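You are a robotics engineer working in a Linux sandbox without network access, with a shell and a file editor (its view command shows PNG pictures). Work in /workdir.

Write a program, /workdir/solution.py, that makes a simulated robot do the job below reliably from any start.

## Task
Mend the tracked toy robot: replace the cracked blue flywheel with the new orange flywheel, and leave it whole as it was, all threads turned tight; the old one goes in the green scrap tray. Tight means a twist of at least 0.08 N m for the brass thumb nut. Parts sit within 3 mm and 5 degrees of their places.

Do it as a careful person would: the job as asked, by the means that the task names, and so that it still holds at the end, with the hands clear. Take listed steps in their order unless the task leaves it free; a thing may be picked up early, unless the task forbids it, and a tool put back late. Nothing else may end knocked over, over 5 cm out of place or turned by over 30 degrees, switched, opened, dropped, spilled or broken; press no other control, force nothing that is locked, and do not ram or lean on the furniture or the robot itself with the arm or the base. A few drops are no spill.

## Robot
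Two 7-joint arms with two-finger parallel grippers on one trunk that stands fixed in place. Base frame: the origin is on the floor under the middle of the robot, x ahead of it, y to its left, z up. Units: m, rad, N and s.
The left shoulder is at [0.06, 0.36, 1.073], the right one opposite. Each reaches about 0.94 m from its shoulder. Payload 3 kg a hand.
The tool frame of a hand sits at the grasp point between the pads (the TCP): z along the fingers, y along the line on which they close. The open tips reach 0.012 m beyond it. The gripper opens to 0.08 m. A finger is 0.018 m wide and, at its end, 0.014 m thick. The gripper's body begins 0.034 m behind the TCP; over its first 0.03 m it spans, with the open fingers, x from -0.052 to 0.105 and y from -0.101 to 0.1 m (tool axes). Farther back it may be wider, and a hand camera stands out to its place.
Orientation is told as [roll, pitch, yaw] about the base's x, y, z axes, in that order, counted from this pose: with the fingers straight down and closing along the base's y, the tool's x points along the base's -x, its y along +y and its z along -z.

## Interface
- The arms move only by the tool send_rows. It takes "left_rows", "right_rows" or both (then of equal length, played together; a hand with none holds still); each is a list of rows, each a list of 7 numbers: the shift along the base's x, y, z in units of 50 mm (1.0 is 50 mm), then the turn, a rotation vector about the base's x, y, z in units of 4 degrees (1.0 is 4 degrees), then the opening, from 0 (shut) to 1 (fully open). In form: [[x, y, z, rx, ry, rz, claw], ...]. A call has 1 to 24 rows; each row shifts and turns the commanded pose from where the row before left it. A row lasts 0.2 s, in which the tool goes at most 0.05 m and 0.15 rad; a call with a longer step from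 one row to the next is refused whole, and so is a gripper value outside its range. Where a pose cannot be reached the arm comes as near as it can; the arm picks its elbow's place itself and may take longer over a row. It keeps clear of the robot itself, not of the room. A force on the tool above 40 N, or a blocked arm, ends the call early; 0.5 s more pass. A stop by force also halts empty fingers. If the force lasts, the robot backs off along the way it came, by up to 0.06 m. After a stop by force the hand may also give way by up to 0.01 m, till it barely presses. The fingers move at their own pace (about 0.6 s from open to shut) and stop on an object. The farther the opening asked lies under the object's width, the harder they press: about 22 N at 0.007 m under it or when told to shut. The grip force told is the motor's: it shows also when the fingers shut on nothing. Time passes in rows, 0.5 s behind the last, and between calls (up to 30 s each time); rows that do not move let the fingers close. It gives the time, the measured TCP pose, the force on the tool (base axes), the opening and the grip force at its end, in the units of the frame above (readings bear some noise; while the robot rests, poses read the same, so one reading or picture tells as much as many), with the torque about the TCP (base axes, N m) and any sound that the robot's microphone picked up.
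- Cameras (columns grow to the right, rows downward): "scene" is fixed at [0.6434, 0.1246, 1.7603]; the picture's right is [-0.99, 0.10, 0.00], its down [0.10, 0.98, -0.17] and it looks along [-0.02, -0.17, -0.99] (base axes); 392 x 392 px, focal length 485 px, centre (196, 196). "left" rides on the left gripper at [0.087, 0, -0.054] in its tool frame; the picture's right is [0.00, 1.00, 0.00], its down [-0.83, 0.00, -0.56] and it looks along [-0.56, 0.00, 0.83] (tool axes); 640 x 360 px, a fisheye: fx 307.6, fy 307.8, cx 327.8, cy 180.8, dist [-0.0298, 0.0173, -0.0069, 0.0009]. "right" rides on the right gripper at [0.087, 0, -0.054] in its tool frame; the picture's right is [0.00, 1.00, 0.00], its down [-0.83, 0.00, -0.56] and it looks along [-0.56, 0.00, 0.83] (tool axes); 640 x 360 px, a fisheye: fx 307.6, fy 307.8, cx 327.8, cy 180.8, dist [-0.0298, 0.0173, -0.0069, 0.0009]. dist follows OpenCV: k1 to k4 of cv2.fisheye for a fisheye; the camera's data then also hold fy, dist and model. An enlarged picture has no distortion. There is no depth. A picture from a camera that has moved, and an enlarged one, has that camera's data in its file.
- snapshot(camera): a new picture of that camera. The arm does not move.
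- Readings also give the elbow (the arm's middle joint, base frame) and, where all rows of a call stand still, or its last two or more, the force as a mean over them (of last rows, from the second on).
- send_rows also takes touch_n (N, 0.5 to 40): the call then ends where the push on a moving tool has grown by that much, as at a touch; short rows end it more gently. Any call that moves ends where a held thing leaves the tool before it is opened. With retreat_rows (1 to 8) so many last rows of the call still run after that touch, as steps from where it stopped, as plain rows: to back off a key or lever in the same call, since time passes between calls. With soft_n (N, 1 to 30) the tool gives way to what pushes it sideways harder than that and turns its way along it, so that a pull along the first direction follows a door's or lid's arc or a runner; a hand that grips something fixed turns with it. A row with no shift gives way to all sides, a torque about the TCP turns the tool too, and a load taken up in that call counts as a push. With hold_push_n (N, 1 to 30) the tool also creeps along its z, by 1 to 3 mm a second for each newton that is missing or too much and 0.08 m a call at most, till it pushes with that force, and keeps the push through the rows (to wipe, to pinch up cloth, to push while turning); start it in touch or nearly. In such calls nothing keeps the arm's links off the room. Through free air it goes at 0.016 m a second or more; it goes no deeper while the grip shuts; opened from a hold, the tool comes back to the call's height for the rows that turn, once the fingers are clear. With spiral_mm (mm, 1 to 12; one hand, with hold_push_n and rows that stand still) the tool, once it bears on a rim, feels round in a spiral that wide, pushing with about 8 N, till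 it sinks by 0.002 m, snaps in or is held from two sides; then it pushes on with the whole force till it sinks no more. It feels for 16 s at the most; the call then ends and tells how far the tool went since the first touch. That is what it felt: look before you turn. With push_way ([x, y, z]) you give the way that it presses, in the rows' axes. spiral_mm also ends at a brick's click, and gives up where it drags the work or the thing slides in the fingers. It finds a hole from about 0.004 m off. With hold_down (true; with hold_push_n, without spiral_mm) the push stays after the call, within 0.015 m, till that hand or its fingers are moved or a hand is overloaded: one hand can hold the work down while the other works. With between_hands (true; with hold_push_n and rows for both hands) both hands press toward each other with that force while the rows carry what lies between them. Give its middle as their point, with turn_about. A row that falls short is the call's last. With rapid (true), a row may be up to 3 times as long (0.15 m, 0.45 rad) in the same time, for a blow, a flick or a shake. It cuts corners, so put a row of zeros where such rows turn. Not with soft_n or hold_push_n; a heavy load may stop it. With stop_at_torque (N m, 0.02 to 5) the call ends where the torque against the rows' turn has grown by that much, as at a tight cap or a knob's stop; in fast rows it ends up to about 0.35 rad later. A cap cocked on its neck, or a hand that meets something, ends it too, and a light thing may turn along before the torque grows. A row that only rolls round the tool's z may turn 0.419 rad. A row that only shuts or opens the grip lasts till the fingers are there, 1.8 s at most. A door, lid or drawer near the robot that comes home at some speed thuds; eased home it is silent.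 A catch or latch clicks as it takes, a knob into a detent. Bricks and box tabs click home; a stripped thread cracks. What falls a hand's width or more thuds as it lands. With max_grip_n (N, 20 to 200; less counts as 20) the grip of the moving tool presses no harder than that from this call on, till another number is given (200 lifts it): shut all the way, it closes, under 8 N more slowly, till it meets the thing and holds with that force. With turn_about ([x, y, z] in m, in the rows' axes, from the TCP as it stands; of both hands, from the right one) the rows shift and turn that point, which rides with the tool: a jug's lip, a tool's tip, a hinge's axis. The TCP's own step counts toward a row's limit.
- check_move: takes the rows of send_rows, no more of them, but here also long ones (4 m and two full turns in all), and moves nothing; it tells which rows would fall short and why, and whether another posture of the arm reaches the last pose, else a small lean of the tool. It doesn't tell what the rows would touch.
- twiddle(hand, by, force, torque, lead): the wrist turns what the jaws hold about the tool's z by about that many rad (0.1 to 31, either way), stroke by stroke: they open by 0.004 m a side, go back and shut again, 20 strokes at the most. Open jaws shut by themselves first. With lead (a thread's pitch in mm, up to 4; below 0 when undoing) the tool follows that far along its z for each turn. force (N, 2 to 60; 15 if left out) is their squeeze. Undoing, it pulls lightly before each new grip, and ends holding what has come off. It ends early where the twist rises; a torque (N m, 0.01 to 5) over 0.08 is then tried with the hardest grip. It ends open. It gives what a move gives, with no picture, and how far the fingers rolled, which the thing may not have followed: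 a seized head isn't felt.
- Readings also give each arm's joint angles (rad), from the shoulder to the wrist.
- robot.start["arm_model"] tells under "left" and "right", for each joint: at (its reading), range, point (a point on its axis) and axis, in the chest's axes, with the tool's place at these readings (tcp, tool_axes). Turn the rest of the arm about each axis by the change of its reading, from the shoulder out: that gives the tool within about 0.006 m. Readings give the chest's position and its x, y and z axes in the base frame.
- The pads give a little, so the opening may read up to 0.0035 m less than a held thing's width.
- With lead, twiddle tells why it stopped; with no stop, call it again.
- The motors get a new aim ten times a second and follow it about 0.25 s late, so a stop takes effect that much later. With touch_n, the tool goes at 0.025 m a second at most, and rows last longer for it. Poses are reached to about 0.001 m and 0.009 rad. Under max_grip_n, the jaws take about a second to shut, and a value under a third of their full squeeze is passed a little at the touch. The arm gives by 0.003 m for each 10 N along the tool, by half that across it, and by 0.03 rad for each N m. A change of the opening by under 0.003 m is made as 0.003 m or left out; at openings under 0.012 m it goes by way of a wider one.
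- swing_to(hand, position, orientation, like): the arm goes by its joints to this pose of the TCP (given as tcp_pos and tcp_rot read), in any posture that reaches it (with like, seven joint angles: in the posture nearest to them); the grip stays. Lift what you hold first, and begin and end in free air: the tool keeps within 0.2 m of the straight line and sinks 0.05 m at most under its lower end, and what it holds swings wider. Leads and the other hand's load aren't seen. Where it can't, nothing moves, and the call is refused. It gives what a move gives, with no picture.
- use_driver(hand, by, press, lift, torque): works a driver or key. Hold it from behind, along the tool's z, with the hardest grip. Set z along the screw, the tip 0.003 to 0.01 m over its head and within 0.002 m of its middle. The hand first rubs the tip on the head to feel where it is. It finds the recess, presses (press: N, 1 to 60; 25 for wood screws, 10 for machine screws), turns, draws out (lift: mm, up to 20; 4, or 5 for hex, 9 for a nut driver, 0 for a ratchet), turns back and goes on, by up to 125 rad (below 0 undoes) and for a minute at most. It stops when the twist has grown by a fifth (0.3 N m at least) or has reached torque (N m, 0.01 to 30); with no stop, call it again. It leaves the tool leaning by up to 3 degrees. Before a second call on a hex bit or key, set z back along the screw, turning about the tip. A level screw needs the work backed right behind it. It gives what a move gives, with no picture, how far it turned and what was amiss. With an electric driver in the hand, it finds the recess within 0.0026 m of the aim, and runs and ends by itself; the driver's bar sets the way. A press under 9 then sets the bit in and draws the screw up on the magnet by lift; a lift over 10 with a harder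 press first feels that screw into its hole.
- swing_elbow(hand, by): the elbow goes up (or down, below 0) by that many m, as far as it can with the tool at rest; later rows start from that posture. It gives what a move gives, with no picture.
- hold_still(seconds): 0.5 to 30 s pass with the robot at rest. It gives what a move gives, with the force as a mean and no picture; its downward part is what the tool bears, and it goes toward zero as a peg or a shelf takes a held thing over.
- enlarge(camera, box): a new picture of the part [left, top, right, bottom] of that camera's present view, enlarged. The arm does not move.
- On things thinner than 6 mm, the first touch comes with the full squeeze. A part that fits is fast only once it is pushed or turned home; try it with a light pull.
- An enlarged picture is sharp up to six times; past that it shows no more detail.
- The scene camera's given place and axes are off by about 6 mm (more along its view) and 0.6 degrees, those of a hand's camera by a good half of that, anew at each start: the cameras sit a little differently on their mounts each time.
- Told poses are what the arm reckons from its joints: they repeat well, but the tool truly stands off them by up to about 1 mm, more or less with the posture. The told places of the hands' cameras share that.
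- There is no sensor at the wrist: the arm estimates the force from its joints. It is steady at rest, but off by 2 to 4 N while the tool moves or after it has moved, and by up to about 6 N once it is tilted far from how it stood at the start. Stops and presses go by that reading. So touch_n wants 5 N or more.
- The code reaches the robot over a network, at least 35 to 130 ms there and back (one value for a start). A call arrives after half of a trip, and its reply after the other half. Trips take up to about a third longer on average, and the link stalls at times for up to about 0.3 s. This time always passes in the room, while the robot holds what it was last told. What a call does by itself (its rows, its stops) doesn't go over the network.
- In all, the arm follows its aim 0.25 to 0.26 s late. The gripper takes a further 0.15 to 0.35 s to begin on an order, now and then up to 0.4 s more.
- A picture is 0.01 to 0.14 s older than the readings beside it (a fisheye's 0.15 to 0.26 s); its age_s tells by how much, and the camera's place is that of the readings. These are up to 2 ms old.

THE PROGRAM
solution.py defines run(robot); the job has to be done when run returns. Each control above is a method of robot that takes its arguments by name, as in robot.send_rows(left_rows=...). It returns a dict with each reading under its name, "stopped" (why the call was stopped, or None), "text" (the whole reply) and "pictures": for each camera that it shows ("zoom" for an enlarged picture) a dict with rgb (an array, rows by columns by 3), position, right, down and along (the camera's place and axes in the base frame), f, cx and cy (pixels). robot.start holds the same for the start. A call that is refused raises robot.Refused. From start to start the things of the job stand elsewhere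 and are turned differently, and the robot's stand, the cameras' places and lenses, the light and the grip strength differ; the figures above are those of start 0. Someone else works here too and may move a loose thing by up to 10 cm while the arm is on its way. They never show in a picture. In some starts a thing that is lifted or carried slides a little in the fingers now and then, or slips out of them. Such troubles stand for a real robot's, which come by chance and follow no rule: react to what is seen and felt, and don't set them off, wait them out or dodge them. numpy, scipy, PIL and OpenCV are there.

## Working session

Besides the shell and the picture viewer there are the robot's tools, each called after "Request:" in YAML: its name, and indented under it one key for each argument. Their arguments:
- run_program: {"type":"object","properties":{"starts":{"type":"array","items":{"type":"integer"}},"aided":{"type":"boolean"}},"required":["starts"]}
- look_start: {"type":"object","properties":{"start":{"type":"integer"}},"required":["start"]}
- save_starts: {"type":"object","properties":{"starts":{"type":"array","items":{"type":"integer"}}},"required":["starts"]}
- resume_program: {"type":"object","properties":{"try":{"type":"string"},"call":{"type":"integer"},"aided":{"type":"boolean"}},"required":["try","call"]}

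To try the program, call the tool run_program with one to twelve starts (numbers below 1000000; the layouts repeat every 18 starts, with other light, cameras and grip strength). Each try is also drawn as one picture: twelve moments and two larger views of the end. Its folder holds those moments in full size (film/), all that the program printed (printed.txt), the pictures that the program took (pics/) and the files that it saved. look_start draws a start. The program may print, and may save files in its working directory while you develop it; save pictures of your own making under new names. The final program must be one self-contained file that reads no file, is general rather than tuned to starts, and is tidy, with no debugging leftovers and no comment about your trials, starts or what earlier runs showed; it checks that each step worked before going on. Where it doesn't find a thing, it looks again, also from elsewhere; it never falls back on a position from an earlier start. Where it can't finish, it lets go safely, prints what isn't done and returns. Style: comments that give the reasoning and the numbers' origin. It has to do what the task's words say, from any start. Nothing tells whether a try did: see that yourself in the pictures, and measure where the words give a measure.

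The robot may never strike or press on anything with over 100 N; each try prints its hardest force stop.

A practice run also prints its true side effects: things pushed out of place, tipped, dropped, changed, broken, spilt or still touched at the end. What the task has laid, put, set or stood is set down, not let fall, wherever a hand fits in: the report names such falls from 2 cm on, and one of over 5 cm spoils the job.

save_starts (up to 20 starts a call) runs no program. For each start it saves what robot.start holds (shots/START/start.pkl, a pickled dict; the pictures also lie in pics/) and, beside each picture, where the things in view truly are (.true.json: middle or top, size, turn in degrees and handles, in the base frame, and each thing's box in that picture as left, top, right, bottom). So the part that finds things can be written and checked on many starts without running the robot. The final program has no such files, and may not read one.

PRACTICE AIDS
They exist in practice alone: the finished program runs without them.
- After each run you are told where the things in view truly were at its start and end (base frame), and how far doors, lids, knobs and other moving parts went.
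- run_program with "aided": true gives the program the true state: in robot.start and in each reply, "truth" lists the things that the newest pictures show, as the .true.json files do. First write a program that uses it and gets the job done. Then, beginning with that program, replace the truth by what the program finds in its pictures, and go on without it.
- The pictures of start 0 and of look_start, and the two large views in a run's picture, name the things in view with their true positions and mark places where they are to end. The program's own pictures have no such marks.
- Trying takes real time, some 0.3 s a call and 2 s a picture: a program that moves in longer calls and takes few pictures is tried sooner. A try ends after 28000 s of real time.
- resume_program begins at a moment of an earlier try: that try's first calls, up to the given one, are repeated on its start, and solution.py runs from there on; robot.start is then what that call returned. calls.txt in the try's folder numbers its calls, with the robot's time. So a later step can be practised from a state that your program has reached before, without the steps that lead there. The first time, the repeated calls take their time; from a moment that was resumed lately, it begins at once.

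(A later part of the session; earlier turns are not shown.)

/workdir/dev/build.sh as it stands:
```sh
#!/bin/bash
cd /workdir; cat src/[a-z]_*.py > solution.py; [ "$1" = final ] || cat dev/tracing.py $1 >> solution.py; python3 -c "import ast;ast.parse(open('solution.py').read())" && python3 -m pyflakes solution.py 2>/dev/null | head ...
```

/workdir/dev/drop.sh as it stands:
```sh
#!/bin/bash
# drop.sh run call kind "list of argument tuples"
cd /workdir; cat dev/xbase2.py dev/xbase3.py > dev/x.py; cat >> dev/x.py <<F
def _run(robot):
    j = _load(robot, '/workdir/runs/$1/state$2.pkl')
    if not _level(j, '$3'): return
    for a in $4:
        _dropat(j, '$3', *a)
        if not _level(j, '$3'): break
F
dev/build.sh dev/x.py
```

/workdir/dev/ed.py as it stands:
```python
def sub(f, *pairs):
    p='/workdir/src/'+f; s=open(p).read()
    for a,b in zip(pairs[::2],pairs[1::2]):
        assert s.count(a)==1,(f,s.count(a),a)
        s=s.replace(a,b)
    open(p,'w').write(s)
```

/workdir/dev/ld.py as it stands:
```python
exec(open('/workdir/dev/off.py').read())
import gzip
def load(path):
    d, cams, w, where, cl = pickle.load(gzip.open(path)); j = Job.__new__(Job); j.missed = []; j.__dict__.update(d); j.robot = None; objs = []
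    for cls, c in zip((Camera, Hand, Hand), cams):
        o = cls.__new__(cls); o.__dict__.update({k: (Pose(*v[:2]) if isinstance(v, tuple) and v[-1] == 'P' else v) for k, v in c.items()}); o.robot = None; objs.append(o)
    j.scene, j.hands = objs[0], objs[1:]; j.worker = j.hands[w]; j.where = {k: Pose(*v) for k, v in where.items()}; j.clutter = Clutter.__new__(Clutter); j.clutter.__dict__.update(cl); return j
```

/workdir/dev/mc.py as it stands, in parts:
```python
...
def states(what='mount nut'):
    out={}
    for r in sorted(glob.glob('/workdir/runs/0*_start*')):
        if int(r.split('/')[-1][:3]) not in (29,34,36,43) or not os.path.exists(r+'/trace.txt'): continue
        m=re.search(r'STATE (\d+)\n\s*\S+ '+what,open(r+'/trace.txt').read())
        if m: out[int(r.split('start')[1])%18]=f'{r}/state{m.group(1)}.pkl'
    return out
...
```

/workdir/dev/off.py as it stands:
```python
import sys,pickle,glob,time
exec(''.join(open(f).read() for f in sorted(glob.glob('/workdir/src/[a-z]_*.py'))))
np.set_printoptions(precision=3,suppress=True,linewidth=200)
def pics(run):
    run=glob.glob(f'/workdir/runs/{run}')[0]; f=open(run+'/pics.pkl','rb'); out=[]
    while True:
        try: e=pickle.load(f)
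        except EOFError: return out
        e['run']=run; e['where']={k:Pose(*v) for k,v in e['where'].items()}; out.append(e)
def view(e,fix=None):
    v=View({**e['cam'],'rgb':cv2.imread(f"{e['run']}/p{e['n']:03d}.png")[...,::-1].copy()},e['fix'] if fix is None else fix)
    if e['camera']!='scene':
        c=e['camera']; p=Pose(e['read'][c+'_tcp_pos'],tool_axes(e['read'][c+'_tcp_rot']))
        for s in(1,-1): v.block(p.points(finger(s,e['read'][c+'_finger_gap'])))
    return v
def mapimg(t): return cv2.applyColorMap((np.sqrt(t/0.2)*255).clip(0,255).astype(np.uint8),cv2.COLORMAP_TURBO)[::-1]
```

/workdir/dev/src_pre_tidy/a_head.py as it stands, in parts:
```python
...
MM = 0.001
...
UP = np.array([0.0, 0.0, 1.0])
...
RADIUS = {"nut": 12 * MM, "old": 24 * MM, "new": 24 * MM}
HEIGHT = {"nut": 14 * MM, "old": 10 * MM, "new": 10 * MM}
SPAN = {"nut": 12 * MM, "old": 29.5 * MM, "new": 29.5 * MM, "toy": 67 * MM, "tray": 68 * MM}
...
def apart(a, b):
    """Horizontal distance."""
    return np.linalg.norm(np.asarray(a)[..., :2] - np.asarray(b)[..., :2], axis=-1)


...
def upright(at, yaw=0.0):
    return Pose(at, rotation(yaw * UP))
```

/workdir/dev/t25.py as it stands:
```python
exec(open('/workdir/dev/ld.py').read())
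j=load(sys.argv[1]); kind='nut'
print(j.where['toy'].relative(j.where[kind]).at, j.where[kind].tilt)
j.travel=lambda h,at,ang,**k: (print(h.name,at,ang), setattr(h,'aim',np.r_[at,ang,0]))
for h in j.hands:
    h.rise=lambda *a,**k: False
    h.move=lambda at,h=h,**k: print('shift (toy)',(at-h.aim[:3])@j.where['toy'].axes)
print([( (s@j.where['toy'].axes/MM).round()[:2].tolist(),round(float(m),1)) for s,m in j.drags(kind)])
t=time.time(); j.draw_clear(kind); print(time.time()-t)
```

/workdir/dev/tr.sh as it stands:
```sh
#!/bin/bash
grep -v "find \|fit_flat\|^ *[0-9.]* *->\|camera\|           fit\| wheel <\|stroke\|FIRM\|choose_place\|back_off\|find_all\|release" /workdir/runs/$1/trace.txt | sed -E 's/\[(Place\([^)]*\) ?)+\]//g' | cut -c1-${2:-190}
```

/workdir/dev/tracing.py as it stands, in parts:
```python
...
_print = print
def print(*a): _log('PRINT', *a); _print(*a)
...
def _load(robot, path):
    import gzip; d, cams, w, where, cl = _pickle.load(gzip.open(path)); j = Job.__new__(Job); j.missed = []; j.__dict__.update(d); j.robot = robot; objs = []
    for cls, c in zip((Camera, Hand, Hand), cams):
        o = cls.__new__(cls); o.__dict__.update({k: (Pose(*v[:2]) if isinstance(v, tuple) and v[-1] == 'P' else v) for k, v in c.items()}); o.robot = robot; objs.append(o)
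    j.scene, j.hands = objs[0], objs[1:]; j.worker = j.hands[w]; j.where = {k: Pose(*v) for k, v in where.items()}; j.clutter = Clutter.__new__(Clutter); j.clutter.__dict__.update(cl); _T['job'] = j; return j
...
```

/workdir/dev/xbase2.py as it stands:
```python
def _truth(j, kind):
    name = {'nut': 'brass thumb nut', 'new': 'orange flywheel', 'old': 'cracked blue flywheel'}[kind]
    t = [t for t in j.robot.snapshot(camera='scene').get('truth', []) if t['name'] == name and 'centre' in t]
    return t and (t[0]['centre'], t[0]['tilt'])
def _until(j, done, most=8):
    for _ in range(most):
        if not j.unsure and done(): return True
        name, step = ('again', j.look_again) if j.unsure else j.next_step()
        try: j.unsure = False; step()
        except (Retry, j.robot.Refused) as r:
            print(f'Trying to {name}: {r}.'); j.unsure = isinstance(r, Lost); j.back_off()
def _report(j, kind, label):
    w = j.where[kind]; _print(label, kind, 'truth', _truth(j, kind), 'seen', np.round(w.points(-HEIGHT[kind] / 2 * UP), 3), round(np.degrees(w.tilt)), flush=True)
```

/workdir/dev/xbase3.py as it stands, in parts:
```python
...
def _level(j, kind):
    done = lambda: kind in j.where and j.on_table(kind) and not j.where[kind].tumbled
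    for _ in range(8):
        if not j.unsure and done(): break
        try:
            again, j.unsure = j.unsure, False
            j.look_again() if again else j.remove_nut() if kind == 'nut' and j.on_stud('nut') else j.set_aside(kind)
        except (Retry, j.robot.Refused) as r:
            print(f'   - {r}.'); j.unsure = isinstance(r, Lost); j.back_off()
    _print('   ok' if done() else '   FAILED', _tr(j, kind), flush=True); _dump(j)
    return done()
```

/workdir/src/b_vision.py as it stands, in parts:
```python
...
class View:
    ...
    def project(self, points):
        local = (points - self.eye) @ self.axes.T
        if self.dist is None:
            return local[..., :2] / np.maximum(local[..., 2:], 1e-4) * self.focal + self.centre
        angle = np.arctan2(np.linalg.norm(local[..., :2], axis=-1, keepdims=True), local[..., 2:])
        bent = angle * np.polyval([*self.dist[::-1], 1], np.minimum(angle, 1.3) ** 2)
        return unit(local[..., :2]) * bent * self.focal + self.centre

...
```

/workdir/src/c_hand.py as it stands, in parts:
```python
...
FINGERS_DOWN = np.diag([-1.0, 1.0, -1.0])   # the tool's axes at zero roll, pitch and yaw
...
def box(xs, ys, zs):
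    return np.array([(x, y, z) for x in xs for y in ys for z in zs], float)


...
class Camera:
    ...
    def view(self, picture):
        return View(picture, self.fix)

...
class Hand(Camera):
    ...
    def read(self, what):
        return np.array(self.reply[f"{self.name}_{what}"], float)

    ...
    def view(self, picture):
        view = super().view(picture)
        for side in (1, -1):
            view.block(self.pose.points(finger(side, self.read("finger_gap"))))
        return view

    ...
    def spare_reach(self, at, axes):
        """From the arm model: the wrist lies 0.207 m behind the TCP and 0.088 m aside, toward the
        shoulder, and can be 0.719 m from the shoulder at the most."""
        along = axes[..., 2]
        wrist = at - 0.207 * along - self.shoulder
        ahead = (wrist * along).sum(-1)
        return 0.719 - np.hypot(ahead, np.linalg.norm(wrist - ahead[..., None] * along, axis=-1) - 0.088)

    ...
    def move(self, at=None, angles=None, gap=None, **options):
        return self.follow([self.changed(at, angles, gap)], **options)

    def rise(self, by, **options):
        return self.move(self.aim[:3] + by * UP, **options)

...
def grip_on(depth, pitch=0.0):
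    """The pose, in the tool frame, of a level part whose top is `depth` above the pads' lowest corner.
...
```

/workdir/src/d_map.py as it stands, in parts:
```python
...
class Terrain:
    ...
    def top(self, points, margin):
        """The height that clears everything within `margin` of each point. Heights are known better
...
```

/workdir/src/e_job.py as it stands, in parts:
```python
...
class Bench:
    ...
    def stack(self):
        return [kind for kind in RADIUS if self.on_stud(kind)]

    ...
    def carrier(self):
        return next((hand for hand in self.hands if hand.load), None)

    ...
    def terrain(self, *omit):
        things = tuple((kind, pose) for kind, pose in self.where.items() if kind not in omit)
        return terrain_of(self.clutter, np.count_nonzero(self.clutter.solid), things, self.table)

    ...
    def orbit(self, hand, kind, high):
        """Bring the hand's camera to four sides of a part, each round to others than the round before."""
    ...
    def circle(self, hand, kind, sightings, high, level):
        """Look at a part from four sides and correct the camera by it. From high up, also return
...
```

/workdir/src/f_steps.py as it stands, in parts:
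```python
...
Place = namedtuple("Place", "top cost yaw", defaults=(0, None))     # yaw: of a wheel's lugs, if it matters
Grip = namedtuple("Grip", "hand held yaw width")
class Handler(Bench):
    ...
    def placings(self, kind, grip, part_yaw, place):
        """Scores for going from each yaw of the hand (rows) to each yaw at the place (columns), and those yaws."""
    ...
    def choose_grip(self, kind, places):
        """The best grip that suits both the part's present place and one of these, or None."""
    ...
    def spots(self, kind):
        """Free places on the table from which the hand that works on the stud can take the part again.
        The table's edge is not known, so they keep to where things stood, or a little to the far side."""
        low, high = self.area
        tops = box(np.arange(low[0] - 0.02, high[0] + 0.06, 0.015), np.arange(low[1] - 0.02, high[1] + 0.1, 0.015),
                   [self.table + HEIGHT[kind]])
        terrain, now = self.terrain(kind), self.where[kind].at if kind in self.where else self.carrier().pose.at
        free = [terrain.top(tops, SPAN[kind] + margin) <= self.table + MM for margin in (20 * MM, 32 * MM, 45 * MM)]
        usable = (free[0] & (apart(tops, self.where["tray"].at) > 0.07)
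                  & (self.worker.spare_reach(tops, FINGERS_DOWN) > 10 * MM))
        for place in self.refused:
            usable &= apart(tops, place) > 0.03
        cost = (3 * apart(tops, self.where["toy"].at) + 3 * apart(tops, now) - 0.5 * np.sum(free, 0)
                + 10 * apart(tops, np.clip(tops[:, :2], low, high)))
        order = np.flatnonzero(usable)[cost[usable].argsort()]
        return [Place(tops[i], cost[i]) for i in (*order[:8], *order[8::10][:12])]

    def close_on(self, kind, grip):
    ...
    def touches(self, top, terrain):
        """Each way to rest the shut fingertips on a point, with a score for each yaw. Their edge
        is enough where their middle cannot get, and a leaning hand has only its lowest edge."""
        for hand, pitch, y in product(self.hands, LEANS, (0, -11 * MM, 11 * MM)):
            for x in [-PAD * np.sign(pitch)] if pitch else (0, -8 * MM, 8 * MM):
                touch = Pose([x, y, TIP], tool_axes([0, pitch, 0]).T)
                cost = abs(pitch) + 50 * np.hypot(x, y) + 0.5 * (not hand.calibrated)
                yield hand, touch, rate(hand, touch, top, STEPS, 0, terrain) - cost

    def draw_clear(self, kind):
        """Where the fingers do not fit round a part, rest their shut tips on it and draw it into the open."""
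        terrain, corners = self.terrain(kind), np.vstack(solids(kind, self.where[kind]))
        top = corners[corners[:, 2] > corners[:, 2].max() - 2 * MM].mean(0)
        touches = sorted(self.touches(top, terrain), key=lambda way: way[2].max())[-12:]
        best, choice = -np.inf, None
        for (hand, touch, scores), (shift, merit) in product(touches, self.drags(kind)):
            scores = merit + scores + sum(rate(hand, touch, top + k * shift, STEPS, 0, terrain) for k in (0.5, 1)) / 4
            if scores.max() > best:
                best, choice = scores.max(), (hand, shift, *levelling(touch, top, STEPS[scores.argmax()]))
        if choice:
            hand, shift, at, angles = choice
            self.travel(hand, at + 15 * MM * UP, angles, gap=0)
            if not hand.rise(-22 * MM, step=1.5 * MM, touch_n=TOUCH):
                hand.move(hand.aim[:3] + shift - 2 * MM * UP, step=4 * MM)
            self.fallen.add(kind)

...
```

```bash
cd /workdir; dev/tr.sh 052_start184 250 | sed -n 14,44p;  cd runs/052_start184; ls state*; cd /workdir; python3 dev/t25.py runs/052_start184/state121.pkl;
```

```text
 302.7 STATE 25
 302.7 set_aside nut
 302.7   take nut 
 302.7     look_closely nut
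 311.0       fit pic11 nut <[0.7553, 0.0827, 0.7902] yaw -0.4 tilt 177.6 s 0.30> off [-4.5, 10.8, -9.9]
 311.0       TUMBLED pic11 nut <[0.7586, 0.0821, 0.7953] yaw -126.9 tilt 162.4 s 0.00> 2.9s
 318.0       fit pic12 nut <[0.7588, 0.0718, 0.7996] yaw 1.2 tilt 179.8 s 0.75> off [-1.1, -0.1, -0.5]
 318.0       TUMBLED pic12 nut <[0.7587, 0.0718, 0.7996] yaw 1.2 tilt 179.8 s 0.76> 2.2s
 318.0     choose_grip nut  -> None
 318.0   extend_map left nut
 339.8   choose_grip nut  -> None
 339.8   draw_clear nut
 351.4     STOP left stopped in row 14 (left hand): the force on the tool changed by as much as  goal [ 0.7607  0.0791  0.8185  0.     -0.     -1.8326  0.    ] at [0.7602 0.0785 0.8252] F [1.1 0.1 2.8] gap 0.0
 354.5 PRINT    - there is no way to take the thumb nut where it lies.
 360.9     fit pic20 nut <[0.7595, 0.0727, 0.7932] yaw 1.5 tilt 176.8 s 0.80> off [0.7, 0.9, -6.3]
 360.9     TUMBLED pic20 nut <[0.7592, 0.0727, 0.7917] yaw -118.5 tilt 176.6 s 0.84> 0.9s
 360.9 set_aside nut
 360.9   take nut 
 360.9     look_closely nut
 368.7       fit pic23 nut <[0.7641, 0.0787, 0.7914] yaw -120.8 tilt 176.6 s 0.33> off [3.6, 5.3, -8.8]
 368.7       TUMBLED pic23 nut <[0.7514, 0.0646, 0.8125] yaw -119.6 tilt 160.4 s 0.00> 2.7s
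 375.6       fit pic24 nut <[0.7584, 0.0733, 0.7989] yaw -118.7 tilt 179.7 s 0.83> off [-2.1, -0.1, -1.3]
 375.6       TUMBLED pic24 nut <[0.7584, 0.0733, 0.799] yaw 121.3 tilt 179.6 s 0.83> 2.1s
 375.6     choose_grip nut  -> None
 375.6   extend_map left nut
 395.2   choose_grip nut  -> None
 395.2   draw_clear nut
 407.1     STOP left stopped in row 15 (left hand): the force on the tool changed by as much as  goal [ 0.7599  0.0814  0.8189  0.     -0.     -1.7453  0.    ] at [0.7596 0.0809 0.8251] F [ 0.2 -0.1  1.4] gap 0.0
 410.1 PRINT    - there is no way to take the thumb nut where it lies.
 416.4     fit pic32 nut <[0.7594, 0.074, 0.7926] yaw -118.8 tilt 177.1 s 0.83> off [1.0, 0.7, -6.9]
 416.4     TUMBLED pic32 nut <[0.7594, 0.0739, 0.7916] yaw -118.6 tilt 176.8 s 0.87> 1.0s
state1.pkl
state121.pkl
state25.pkl
[-0.068  0.01  -0.066] 3.0904906160382493
[([-9.0, 16.0], 3.6), ([-14.0, 26.0], 3.9), ([-21.0, 40.0], 4.2), ([-14.0, 11.0], 3.9), ([-23.0, 19.0], 4.2), ([-35.0, 28.0], 4.5), ([-17.0, 5.0], 3.9), ([-29.0, 9.0], 4.5), ([-43.0, 13.0], 4.5), ([-18.0, -2.0], 4.2), ([-30.0, -3.0], 4.5), ([-45.0, -5.0], 4.5), ([-16.0, -9.0], 4.2), ([-26.0, -14.0], 4.5), ([-40.0, -21.0], 4.5), ([-11.0, -14.0], 3.9), ([-19.0, -23.0], 3.9), ([-28.0, -35.0], 4.2), ([-5.0, -17.0], 3.6), ([-9.0, -29.0], 3.6), ([-13.0, -43.0], 3.6), ([2.0, -18.0], 0.3), ([3.0, -30.0], 3.3), ([9.0, -16.0], 0.3), ([-2.0, 18.0], 3.3), ([-3.0, 30.0], 3.3), ([-5.0, 45.0], 3.6)]
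left [0.772 0.083 0.841] [ 0.    -0.    -1.658]
shift (toy) [-0.026 -0.014 -0.002]
1.9583890438079834
```

```bash
cd /workdir; python3 - <<'E'
exec(open('dev/ed.py').read())
sub('f_steps.py','''                hand.move(hand.aim[:3] + shift - 2 * MM * UP, step=4 * MM)
''','''                hand.rise(-2.5 * MM)    # about 8 N, by the arm's give
                hand.move(hand.aim[:3] + shift - 1.5 * MM * UP, step=4 * MM)
''','50 * np.hypot(x, y)','120 * np.hypot(x, y)')
E
dev/drop.sh 043_start184 165 nut "[((-40,8),),((0,50),'toy',40),((10,20),'tray',50),((33,30),'tray',50),((2,2),'toy',103),((0,14),),((45,5),),((0,36),'toy',60),((-7,3),'toy',103)]"
```

```text
2074 solution.py
```

Request:
resume_program:
  try: "043_start184"
  call: 165
  aided: true

```text
start 184: the program ran to its end; ended at 318 s after 30 calls; force stops 0; side effects: none; picture: runs/053_start184/film.png
truly, at the start (base frame, m): tracked toy robot middle [0.717, 0.019, 0.833], turned -132.0 degrees; orange flywheel middle [0.799, 0.185, 0.805], turned -160.0 degrees; brass thumb nut middle [0.72, 0.022, 0.863], turned -132.0 degrees; cracked blue flywheel middle [0.72, 0.022, 0.851], turned -132.0 degrees; green scrap tray top [0.74, -0.13, 0.804], turned -87.0 degrees; green scrap tray middle [0.74, -0.13, 0.813], turned -87.0 degrees
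truly, at the end (base frame, m): tracked toy robot middle [0.717, 0.017, 0.833], turned -118.0 degrees; orange flywheel middle [0.719, 0.021, 0.851], turned -121.0 degrees; brass thumb nut middle [0.752, 0.072, 0.807], turned 55.0 degrees; cracked blue flywheel middle [0.74, -0.13, 0.809], turned -118.0 degrees; green scrap tray top [0.74, -0.13, 0.804], turned -87.0 degrees; trophy cup middle [0.935, 0.05, 0.853], turned -100.0 degrees; green scrap tray middle [0.74, -0.13, 0.813], turned -87.0 degrees; red score dial middle [0.953, -0.077, 0.817], turned to 0.0 degrees (shut 0.0, open 200.0); blue score dial middle [0.953, -0.169, 0.817], turned to 0.0 degrees (shut 0.0, open 200.0); white flipper toy robot middle [0.981, 0.382, 0.819], turned 10.0 degrees; index card middle [1.1, -0.12, 0.8], turned -87.0 degrees; marker pen middle [1.18, -0.015, 0.809], turned -8.0 degrees
truly, parts that move: red score dial turns from 0 (shut) to 200 (open) degrees: 0 at the start, 0 to 0 on the way, 0 at the end; blue score dial turns from 0 (shut) to 200 (open) degrees: 0 at the start, 0 to 0 on the way, 0 at the end
   ok ([-111.0, -65.0, -59.0], 0)
The thumb nut has slipped out of the fingers.
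DROP nut (-40, 8) None true ([-60.0, 4.0, -59.0], 0) seen [-60.0, 4.0, -60.0] 0
   ok ([-60.0, 4.0, -59.0], 0)
Traceback (most recent call last):
  File "solution.py", line 2029, in run
    try: _run(_Rb(robot))
         ~~~~^^^^^^^^^^^^
  File "solution.py", line 2073, in _run
    _dropat(j, 'nut', *a)
    ~~~~~~~^^^^^^^^^^^^^^
  File "solution.py", line 2052, in _dropat
    p, a = levelling(h.held, top, h.aim[5])
                     ^^^^^^
AttributeError: 'NoneType' object has no attribute 'held'
```

```bash
cd /workdir; python3 - <<'E'
s=open('dev/xbase3.py').read()
s=s.replace("and not j.where[kind].tumbled\n","and not j.where[kind].tumbled and kind not in j.fallen and j.choose_grip(kind, j.spots(kind))\n")
open('dev/xbase3.py','w').write(s)
E
dev/drop.sh 043_start184 165 nut "[((-40,8),),((0,50),'toy',40),((10,20),'tray',50),((33,30),'tray',50),((2,2),'toy',103),((0,14),),((45,5),),((0,36),'toy',60),((-7,3),'toy',103)]"
```

```text
2074 solution.py
```

Request:
resume_program:
  try: "043_start184"
  call: 165
  aided: true

```text
start 184: the program ran to its end; ended at 583 s after 169 calls; force stops 0; side effects: flywheel nut is still touched; picture: runs/054_start184/film.png
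truly, at the start (base frame, m): tracked toy robot middle [0.717, 0.019, 0.833], turned -132.0 degrees; orange flywheel middle [0.799, 0.185, 0.805], turned -160.0 degrees; brass thumb nut middle [0.72, 0.022, 0.863], turned -132.0 degrees; cracked blue flywheel middle [0.72, 0.022, 0.851], turned -132.0 degrees; green scrap tray top [0.74, -0.13, 0.804], turned -87.0 degrees; green scrap tray middle [0.74, -0.13, 0.813], turned -87.0 degrees
truly, at the end (base frame, m): tracked toy robot middle [0.718, 0.017, 0.833], turned -118.0 degrees; orange flywheel middle [0.72, 0.021, 0.851], turned -122.0 degrees; brass thumb nut middle [0.65, -0.018, 1.03], turned 53.0 degrees; cracked blue flywheel middle [0.74, -0.13, 0.809], turned -118.0 degrees; green scrap tray top [0.74, -0.13, 0.804], turned -87.0 degrees; green scrap tray middle [0.74, -0.13, 0.813], turned -87.0 degrees; trophy cup middle [0.935, 0.05, 0.853], turned -100.0 degrees; red score dial middle [0.953, -0.077, 0.817], turned to 0.0 degrees (shut 0.0, open 200.0); blue score dial middle [0.953, -0.169, 0.817], turned to 0.0 degrees (shut 0.0, open 200.0)
truly, parts that move: red score dial turns from 0 (shut) to 200 (open) degrees: 0 at the start, 0 to 0 on the way, 0 at the end; blue score dial turns from 0 (shut) to 200 (open) degrees: 0 at the start, 0 to 0 on the way, 0 at the end; white flipper toy robot rear wheels turns from 0 (shut) to 360 (open) degrees: -0 at the start, -0 to -0 on the way, -0 at the end
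   ok ([-111.0, -65.0, -59.0], 0)
The thumb nut has slipped out of the fingers.
DROP nut (-40, 8) None true ([-37.0, 7.0, -18.0], 48) seen [-42.0, 11.0, 10.0] 49
   ok ([-113.0, 2.0, -59.0], 0)
The thumb nut has slipped out of the fingers.
DROP nut (0, 50) 40 true ([-0.0, 49.0, -59.0], 0) seen [0.0, 50.0, -60.0] 1
   - there is no way to take the thumb nut where it lies.
   ok ([-115.0, 2.0, -59.0], 0)
The thumb nut has slipped out of the fingers.
DROP nut (10, 20) 50 true ([121.0, 71.0, -45.0], 180) seen [124.0, 71.0, -55.0] 178
   - there is no room to lay the thumb nut down.
   - there is no room to lay the thumb nut down.
   - there is no room to lay the thumb nut down.
   - there is no room to lay the thumb nut down.
   - there is no room to lay the thumb nut down.
   - there is no room to lay the thumb nut down.
   - there is no room to lay the thumb nut down.
   - there is no room to lay the thumb nut down.
   FAILED ([68.0, -43.0, 164.0], 1)
```

```bash
cd /workdir; dev/tr.sh 054_start184 200 | grep -B12 -A12 "turn_over" | head -50; ls runs/054_start184/state*; cat > dev/t27.py <<'E'
exec(open('/workdir/dev/ld.py').read())
j=load('runs/054_start184/state169.pkl'); h=j.carrier(); print(h.name,h.held.at,h.held.axes,h.aim,h.width, j.area)
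for p in j.spots('nut'): print(p.top,round(p.cost,2),h.spare_reach(p.top,FINGERS_DOWN).round(3),h.spare_reach(p.top+.06*UP,FINGERS_DOWN).round(3))
E
python3 dev/t27.py
```

```text
 516.3 STATE 144
 516.3 set_aside nut
 516.3   take nut 
 516.3     look_closely nut
 526.9       fit pic55 nut <[0.7261, -0.1196, 0.8137] yaw -5.8 tilt 179.9 s 0.86> off [1.5, 2.1, 9.7]
 526.9       TUMBLED pic55 nut <[0.7261, -0.1196, 0.8137] yaw -5.8 tilt 179.9 s 0.86> 3.2s
 526.9     choose_grip nut  -> Grip(left lean -0.25 yaw -0.62 w 0.024)
 526.9     close_on nut Grip(left lean -0.25 yaw -0.62 w 0.024)
 542.8       fit pic56 nut <[0.7253, -0.1188, 0.8132] yaw -6.1 tilt 179.8 s 0.93> off [-0.8, 0.8, -0.5]
 546.7       fit pic57 nut <[0.7253, -0.1187, 0.8128] yaw -6.1 tilt 179.7 s 0.86> off [0.0, 0.1, -0.4]
 546.7       TUMBLED pic57 nut <[0.7253, -0.1187, 0.8128] yaw -6.0 tilt 179.7 s 0.86> 3.2s
 553.0     fit pic58 nut <[0.7259, -0.1186, 0.8213] yaw -6.0 tilt 179.7 s 0.88> off [0.4, 0.1, 0.3]
 553.0   turn_over left
 566.6     fit pic59 nut <[0.6499, -0.0157, 1.0387] yaw -0.7 tilt 89.9 s 0.86> off [-0.3, -0.0, 0.6]
 583.1   lay right 
 583.1 PRINT    - there is no room to lay the thumb nut down.
 583.1 set_aside nut
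 583.1   take nut 
 583.1   lay right 
 583.1 PRINT    - there is no room to lay the thumb nut down.
 583.1 set_aside nut
 583.1   take nut 
 583.1   lay right 
 583.1 PRINT    - there is no room to lay the thumb nut down.
 583.1 set_aside nut
runs/054_start184/state1.pkl
runs/054_start184/state120.pkl
runs/054_start184/state144.pkl
runs/054_start184/state169.pkl
runs/054_start184/state24.pkl
runs/054_start184/state48.pkl
runs/054_start184/state73.pkl
right [-0.002 -0.     0.002] [[ 0.495 -0.869 -0.005]
 [-0.869 -0.495  0.005]
 [-0.007  0.002 -1.   ]] [ 0.65  -0.018  1.039  0.     0.     0.     0.   ] 0.024 (array([ 0.721, -0.13 ]), array([0.8  , 0.184]))
[0.776 0.12  0.813] -0.6 -0.057 -0.055
[0.761 0.135 0.813] -0.57 -0.053 -0.051
[0.731 0.15  0.813] -0.55 -0.037 -0.036
[0.791 0.12  0.813] -0.54 -0.069 -0.067
[0.746 0.15  0.813] -0.52 -0.049 -0.048
[0.776 0.135 0.813] -0.52 -0.065 -0.063
[0.716 0.15  0.813] -0.52 -0.026 -0.024
[0.761 0.15  0.813] -0.49 -0.061 -0.06
[0.806 0.105 0.813] -0.48 -0.074 -0.072
[0.731 0.18  0.813] -0.38 -0.056 -0.054
[0.791 0.18  0.813] -0.25 -0.103 -0.102
[0.731 0.135 0.813] -0.13 -0.028 -0.027
[0.821 0.165 0.813] -0.01 -0.119 -0.117
[0.821 0.195 0.813] 0.16 -0.136 -0.135
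[0.746 0.12  0.813] 0.31 -0.032 -0.03
[0.836 0.21  0.813] 0.49 -0.157 -0.156
[0.806 0.24  0.813] 0.67 -0.152 -0.15
[0.806 0.255 0.813] 0.9 -0.161 -0.16
[0.806 0.27  0.813] 1.13 -0.171 -0.169
```

```bash
cd /workdir; python3 - <<'E'
exec(open('dev/ed.py').read())
sub('f_steps.py','''        return [Place(tops[i], cost[i]) for i in (*order[:8], *order[8::10][:12])]
''','''        # The best few, a spread of the others, and some at which the other hand can leave the part, too.
        shared = order[np.min([hand.spare_reach(tops[order], FINGERS_DOWN) for hand in self.hands], 0) > 6 * MM]
        return [Place(tops[i], cost[i]) for i in sorted({*order[:8], *order[8::10][:12], *shared[::2][:6]})]
''')
E
cat > dev/t28.py <<'E'
exec(open('/workdir/dev/mc.py').read())
for what,kind in (('mount nut','nut'),('scrap_old','nut'),('mount new','new')):
  print(what)
  for k,path in sorted(states(what).items()):
    j=load(path); sp=j.spots(kind); r=[]
    for h in j.hands:
        g=Grip(h,grip_on(HEIGHT[kind]-4*MM),0,2*RADIUS[kind])
        r.append(int(sum(j.placings(kind,g,0,p)[0].max()>-np.inf for p in sp)))
    print(f'{k}:{len(sp)}{r}',end=' ')
  print()
E
python3 dev/t28.py
```

```text
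mount nut
0:16[10, 16] 1:21[21, 18] 2:21[21, 17] 3:19[17, 18] 4:19[19, 0] 5:17[17, 10] 6:20[20, 12] 7:18[18, 17] 8:23[23, 6] 9:25[25, 6] 10:21[21, 21] 11:22[20, 16] 12:17[14, 17] 13:21[16, 19] 14:17[17, 0] 15:19[19, 2] 16:21[16, 15] 17:14[14, 2] 
scrap_old
0:16[9, 16] 1:21[21, 16] 2:21[21, 14] 3:15[13, 14] 4:15[15, 1] 5:14[14, 11] 6:15[15, 12] 7:14[14, 13] 8:19[19, 5] 9:23[23, 6] 10:21[17, 21] 11:20[19, 12] 12:17[12, 15] 13:21[15, 20] 14:12[12, 0] 15:14[14, 1] 16:19[17, 14] 17:13[13, 1] 
mount new
0:6[6, 6] 1:25[25, 8] 2:15[15, 12] 3:14[14, 14] 4:15[15, 0] 5:12[12, 3] 6:16[16, 2] 7:12[12, 12] 8:13[13, 0] 9:15[14, 1] 10:18[18, 18] 11:13[13, 11] 12:9[3, 9] 13:14[8, 14] 14:14[14, 0] 15:12[12, 0] 16:19[18, 13] 17:7[7, 0] 
```

```bash
cd /workdir; python3 - <<'E'
exec(open('dev/ed.py').read())
sub('f_steps.py','''        free = [terrain.top(tops, SPAN[kind] + margin) <= self.table + MM for margin in (20 * MM, 32 * MM, 45 * MM)]
''','''        free = [terrain.top(tops, SPAN[kind] + margin * MM) <= self.table + MM for margin in (8, 14, 20, 32, 45)]
''')
E
python3 dev/t28.py
```

```text
mount nut
0:17[11, 17] 1:21[21, 18] 2:21[21, 17] 3:21[17, 18] 4:20[20, 1] 5:19[19, 12] 6:21[21, 14] 7:20[19, 18] 8:26[26, 7] 9:25[25, 6] 10:21[21, 21] 11:22[20, 16] 12:21[18, 20] 13:21[17, 19] 14:17[17, 0] 15:21[21, 4] 16:21[17, 15] 17:15[15, 3] 
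scrap_old
0:17[9, 17] 1:21[21, 16] 2:22[22, 15] 3:20[16, 18] 4:18[18, 2] 5:16[15, 13] 6:18[18, 16] 7:17[17, 16] 8:23[23, 7] 9:26[24, 6] 10:21[18, 21] 11:24[22, 15] 12:21[14, 17] 13:21[14, 19] 14:14[14, 0] 15:18[18, 3] 16:21[19, 16] 17:16[16, 3] 
mount new
0:9[9, 9] 1:25[25, 8] 2:18[18, 14] 3:16[14, 14] 4:16[16, 0] 5:18[18, 8] 6:20[20, 6] 7:14[14, 13] 8:16[16, 3] 9:20[19, 3] 10:21[20, 21] 11:16[15, 12] 12:14[8, 12] 13:18[11, 18] 14:15[15, 0] 15:14[14, 0] 16:21[19, 13] 17:9[9, 0] 
```

```bash
cd /workdir; cat > dev/t29.py <<'E'
exec(open('/workdir/dev/mc.py').read())
ims=[]
for k,path in sorted(states('scrap_old').items()):
    j=load(path); e=[e for e in pics(path.split('/')[-2]) if e['camera']=='scene' and e['how']=='wide'][1]; v=view(e,j.scene.fix)
    c=0.002; xs=np.arange(1.0,0.38,-c); ys=np.arange(0.38,-0.26,-c)
    plan=np.stack(np.broadcast_arrays(xs[:,None],ys,j.table),-1); px=v.project(plan).astype(np.float32)
    im=cv2.remap(v.rgb,px[...,0],px[...,1],cv2.INTER_LINEAR)[...,::-1].copy(); im=np.clip(im*(120/np.median(im[im>0])),0,255).astype(np.uint8)
    P=lambda p:(int((0.38-p[1])/c),int((1.0-p[0])/c))
    sp=j.spots('nut'); b=min(s.cost for s in sp)
    for s in sp: cv2.circle(im,P(s.top),3 if s.cost==b else 1,(0,0,255) if s.cost==b else (255,0,0),-1)
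    lo,hi=j.area; cv2.rectangle(im,P(lo-0.02),P(hi+[.06,.1]),(255,255,255),1); cv2.putText(im,str(k),(3,300),0,.7,(0,255,255),2)
    ims.append(im)
cv2.imwrite('dev/o.png',np.vstack([np.hstack(ims[i:i+6]) for i in (0,6,12)]))
E
python3 dev/t29.py
```

```text
(no output)
```

View /workdir/dev/o.png

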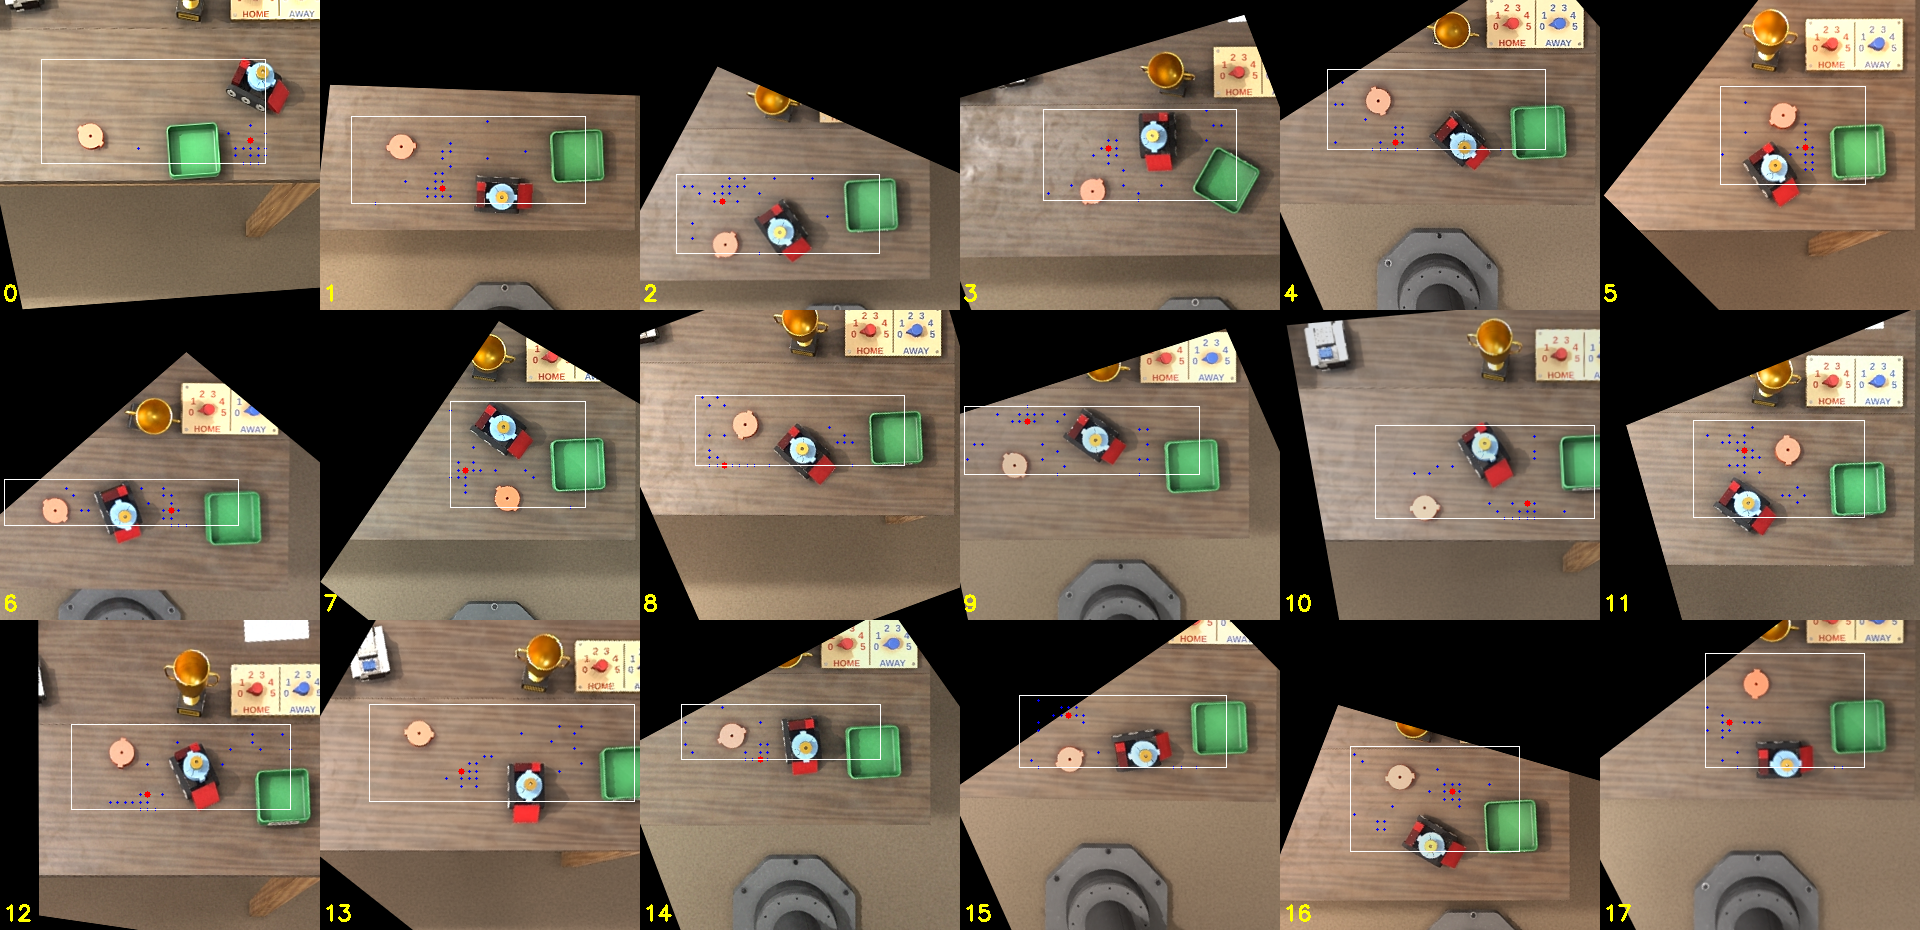

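```bash
cd /workdir; python3 - <<'E'
exec(open('dev/ed.py').read())
sub('f_steps.py','''        The table's edge is not known, so they keep to where things stood, or a little to the far side."""
        low, high = self.area
        tops = box(np.arange(low[0] - 0.02, high[0] + 0.06, 0.015), np.arange(low[1] - 0.02, high[1] + 0.1, 0.015),
                   [self.table + HEIGHT[kind]])
''','''        The table's edge is not known, so they keep to where things stood, or a little beyond if need be."""
        low, high = self.area
        tops = box(*map(partial(np.arange, step=0.015), low - 0.035, high + [0.06, 0.1]), [self.table + HEIGHT[kind]])
''',
'''                + 10 * apart(tops, np.clip(tops[:, :2], low, high)))
''','''                + 10 * apart(tops, np.clip(tops[:, :2], low, high)) + (tops[:, :2] < low - 0.025).any(1))
''')
E
python3 dev/t28.py
```

```text
mount nut
0:19[12, 19] 1:21[21, 18] 2:21[21, 17] 3:21[19, 20] 4:23[23, 3] 5:21[21, 14] 6:21[21, 12] 7:21[21, 20] 8:26[26, 6] 9:25[25, 6] 10:21[21, 21] 11:22[20, 16] 12:21[19, 21] 13:21[17, 20] 14:20[20, 2] 15:26[26, 6] 16:21[17, 15] 17:18[18, 6] 
scrap_old
0:19[10, 19] 1:21[21, 16] 2:22[22, 15] 3:21[18, 20] 4:22[22, 6] 5:18[17, 15] 6:20[20, 17] 7:19[19, 16] 8:24[24, 8] 9:26[26, 7] 10:21[18, 21] 11:24[23, 16] 12:21[15, 19] 13:21[16, 21] 14:16[16, 1] 15:22[22, 6] 16:21[19, 16] 17:19[19, 7] 
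mount new
0:11[11, 11] 1:25[25, 8] 2:21[21, 17] 3:18[17, 18] 4:17[17, 1] 5:18[18, 8] 6:23[23, 7] 7:16[16, 16] 8:17[17, 4] 9:25[24, 7] 10:21[19, 21] 11:16[15, 12] 12:15[8, 12] 13:19[12, 18] 14:16[16, 0] 15:19[19, 4] 16:22[20, 14] 17:12[12, 3] 
```

```bash
cd /workdir; python3 - <<'E'
exec(open('dev/ed.py').read())
sub('f_steps.py','''        tops = box(*map(partial(np.arange, step=0.015), low - 0.035, high + [0.06, 0.1]), [self.table + HEIGHT[kind]])
''','''        tops = box(np.arange(low[0] - 0.035, high[0] + 0.06, 0.015), np.arange(low[1] - 0.035, high[1] + 0.1, 0.015),
                   [self.table + HEIGHT[kind]])
''')
E
dev/drop.sh 043_start184 165 nut "[((10,20),'tray',50),((33,30),'tray',50),((2,2),'toy',103),((0,14),),((-40,8),),((45,5),),((0,36),'toy',60),((-7,3),'toy',103)]"
```

```text
2076 solution.py
```

Request:
resume_program:
  try: "043_start184"
  call: 165
  aided: true

```text
start 184: the program ran to its end; ended at 467 s after 100 calls; force stops 0; side effects: none; picture: runs/055_start184/film.png
truly, at the start (base frame, m): tracked toy robot middle [0.717, 0.019, 0.833], turned -132.0 degrees; orange flywheel middle [0.799, 0.185, 0.805], turned -160.0 degrees; brass thumb nut middle [0.72, 0.022, 0.863], turned -132.0 degrees; cracked blue flywheel middle [0.72, 0.022, 0.851], turned -132.0 degrees; green scrap tray top [0.74, -0.13, 0.804], turned -87.0 degrees; green scrap tray middle [0.74, -0.13, 0.813], turned -87.0 degrees
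truly, at the end (base frame, m): tracked toy robot middle [0.718, 0.017, 0.833], turned -118.0 degrees; orange flywheel middle [0.72, 0.021, 0.851], turned -122.0 degrees; brass thumb nut middle [0.754, -0.109, 0.811], turned 84.0 degrees; cracked blue flywheel middle [0.779, -0.154, 0.809], turned -116.0 degrees; green scrap tray top [0.773, -0.142, 0.804], turned -88.0 degrees; green scrap tray middle [0.773, -0.142, 0.813], turned -88.0 degrees; trophy cup middle [0.935, 0.05, 0.853], turned -100.0 degrees; red score dial middle [0.953, -0.077, 0.817], turned to 0.0 degrees (shut 0.0, open 200.0); blue score dial middle [0.953, -0.169, 0.817], turned to 0.0 degrees (shut 0.0, open 200.0); index card middle [1.1, -0.12, 0.8], turned -87.0 degrees
truly, parts that move: red score dial turns from 0 (shut) to 200 (open) degrees: 0 at the start, 0 to 0 on the way, 0 at the end; blue score dial turns from 0 (shut) to 200 (open) degrees: 0 at the start, 0 to 0 on the way, 0 at the end
   ok ([-111.0, -65.0, -59.0], 0)
The thumb nut has slipped out of the fingers.
DROP nut (10, 20) 50 true ([101.0, 57.0, -55.0], 0) seen [93.0, 58.0, -30.0] 4
   - there is no way to take the thumb nut where it lies.
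   - there is no way to take the thumb nut where it lies.
   - the right hand was stopped on its way.
   - the right hand was stopped on its way.
   - the right hand was stopped on its way.
   - the right hand was stopped on its way.
   FAILED ([98.0, 91.0, -55.0], 0)
```

```bash
cd /workdir; dev/tr.sh 055_start184 250 | sed -n 10,60p | grep -v TUMBLED
```

```text
 291.3   fit pic3 nut <[0.7161, 0.15, 0.8214] yaw -31.3 tilt 0.1 s 0.91> off [-0.1, 0.1, 0.2]
 299.5   PRINT The thumb nut has slipped out of the fingers.
 302.3 DROP (10, 20)
 308.9     fit pic7 nut <[0.7272, -0.0883, 0.8437] yaw -29.6 tilt 4.3 s 0.55> off [5.8, 2.0, -6.1]
 308.9 STATE 25
 308.9 set_aside nut
 308.9   take nut 
 308.9     look_closely nut
 319.5       fit pic10 nut <[0.722, -0.0961, 0.8181] yaw -28.6 tilt 0.1 s 0.72> off [-5.1, -7.8, -25.6]
 319.5     choose_grip nut  -> None
 319.5   extend_map right nut
 343.3   choose_grip nut  -> None
 343.3   draw_clear nut
 353.4     STOP right stopped in row 14 (right hand): the force on the tool changed by as much as goal [ 0.722  -0.1005  0.8252  0.      0.35    1.5708  0.    ] at [ 0.7221 -0.1     0.8327] F [1.4 0.  0.7] gap 0.0
 355.9 PRINT    - there is no way to take the thumb nut where it lies.
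 361.6     fit pic19 nut <[0.7148, -0.0992, 0.8188] yaw -35.9 tilt 2.0 s 0.28> off [-7.2, -3.1, 0.7]
 361.6     fit pic20 nut <[0.7387, -0.1013, 0.8204] yaw 1.3 tilt 0.5 s 0.68> off [-2.3, -3.8, -14.1]
 361.6 set_aside nut
 361.6   take nut 
 361.6     look_closely nut
 374.4       fit pic24 nut <[0.7385, -0.1026, 0.8183] yaw 1.5 tilt 0.1 s 0.88> off [0.3, -0.5, 0.8]
 374.4     choose_grip nut  -> None
 374.4   extend_map right nut
 394.7   choose_grip nut  -> None
 394.7   draw_clear nut
 404.6     STOP right stopped in row 14 (right hand): the force on the tool changed by as much as goal [ 0.7377 -0.1101  0.8232  0.     -0.      1.4835  0.    ] at [ 0.7384 -0.1097  0.8305] F [ 1.  -1.9  2.5] gap 0.0
 407.1 PRINT    - there is no way to take the thumb nut where it lies.
 412.6     fit pic33 nut <[0.7315, -0.1053, 0.8202] yaw 0.4 tilt 1.1 s 0.33> off [-7.0, -2.7, 1.8]
 412.6 set_aside nut
 412.6   take nut 
 412.6     look_closely nut
 424.2       fit pic37 nut <[0.7547, -0.1089, 0.8174] yaw 1.4 tilt 0.1 s 0.87> off [0.3, -0.2, -0.2]
 424.2     choose_grip nut  -> None
 424.2   extend_map right nut
 445.0     STOP right None goal [ 0.794  -0.0941  1.0374  0.      0.      3.4968  0.08  ] at [ 0.797  -0.1586  1.0351] F [-0.1 -2.1  0.8] gap 0.0801
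 445.0 PRINT    - the right hand was stopped on its way.
 445.0 set_aside nut
 445.0   take nut 
 445.0     choose_grip nut  -> None
 445.0   extend_map right nut
 461.0     STOP right None goal [ 0.7847 -0.0734  1.0374  0.      0.      3.7968  0.08  ] at [ 0.8033 -0.1691  1.0372] F [ 0.2 -1.2  1.3] gap 0.0801
 461.0 PRINT    - the right hand was stopped on its way.
 461.0 set_aside nut
 461.0   take nut 
 461.0     choose_grip nut  -> None
```

```bash
cd /workdir; cat > dev/x.py <<'E'
def _run(robot):
    j = _load(robot, '/workdir/runs/043_start184/state165.pkl'); h = j.hands[1]
    j.where['nut'] = upright([0.7547, -0.1089, 0.8174])
    for r in (2, 1):
        j.rounds = r
        try:
            for _ in j.orbit(h, 'nut', True): _print(np.round(h.aim, 3), h.read('joint angles'))
        except Retry: _print(h.reply['text'][:420], h.read('joint angles'), h.read('tcp_rot'))
    _print([(a['range']) for a in robot.start.get('arm_model', {'right': {'joints': []}})['right'].get('joints', [])])
E
dev/build.sh dev/x.py
```

```text
2042 solution.py
```

Request:
resume_program:
  try: "043_start184"
  call: 165
  aided: true

```text
start 184: the program ran to its end; ended at 318 s after 10 calls; force stops 0; side effects: none; picture: runs/056_start184/film.png
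truly, at the start (base frame, m): tracked toy robot middle [0.717, 0.019, 0.833], turned -132.0 degrees; orange flywheel middle [0.799, 0.185, 0.805], turned -160.0 degrees; brass thumb nut middle [0.72, 0.022, 0.863], turned -132.0 degrees; cracked blue flywheel middle [0.72, 0.022, 0.851], turned -132.0 degrees; green scrap tray top [0.74, -0.13, 0.804], turned -87.0 degrees; green scrap tray middle [0.74, -0.13, 0.813], turned -87.0 degrees
truly, at the end (base frame, m): tracked toy robot middle [0.718, 0.017, 0.833], turned -118.0 degrees; orange flywheel middle [0.72, 0.021, 0.851], turned -122.0 degrees; brass thumb nut middle [0.716, 0.149, 0.807], turned 66.0 degrees; cracked blue flywheel middle [0.74, -0.13, 0.809], turned -118.0 degrees; green scrap tray top [0.74, -0.13, 0.804], turned -87.0 degrees; green scrap tray middle [0.74, -0.13, 0.813], turned -87.0 degrees; red score dial middle [0.953, -0.077, 0.817], turned to 0.0 degrees (shut 0.0, open 200.0); trophy cup middle [0.935, 0.05, 0.853], turned -100.0 degrees; blue score dial middle [0.953, -0.169, 0.817], turned to 0.0 degrees (shut 0.0, open 200.0); index card middle [1.1, -0.12, 0.8], turned -87.0 degrees
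truly, parts that move: red score dial turns from 0 (shut) to 200 (open) degrees: 0 at the start, 0 to 0 on the way, 0 at the end; blue score dial turns from 0 (shut) to 200 (open) degrees: 0 at the start, 0 to 0 on the way, 0 at the end
[ 0.741 -0.03   1.037  0.     0.    -1.403  0.08 ] [ 0.173  0.801  0.485  1.033 -0.346  1.381  1.99 ]
[ 0.675 -0.119  1.037  0.     0.     0.13   0.08 ] [-0.323  0.511  0.845  1.641 -0.408  1.18   0.483]
[ 0.762 -0.189  1.037  0.     0.     1.663  0.08 ] [-0.393  0.824  0.986  1.278 -0.674  1.377 -1.108]
[ 0.8   -0.116  1.037  0.     0.     3.197  0.08 ] [-0.033  1.094  0.976  0.703 -0.827  1.595 -2.669]
[ 0.699 -0.052  1.037  0.     0.    -0.803  0.08 ] [-0.014  0.625  0.632  1.382 -0.367  1.255  1.443]
[ 0.695 -0.163  1.037  0.     0.     0.73   0.08 ] [-0.445  0.571  0.93   1.611 -0.485  1.208 -0.148]
[ 0.806 -0.17   1.037  0.     0.     2.263  0.08 ] [-0.178  1.012  0.948  0.878 -0.764  1.527 -1.77 ]
[ 0.784 -0.073  1.037  0.     0.     3.797  0.08 ] [ 0.009  1.093  0.995  0.724 -0.838  1.592 -3.201]
[]
```

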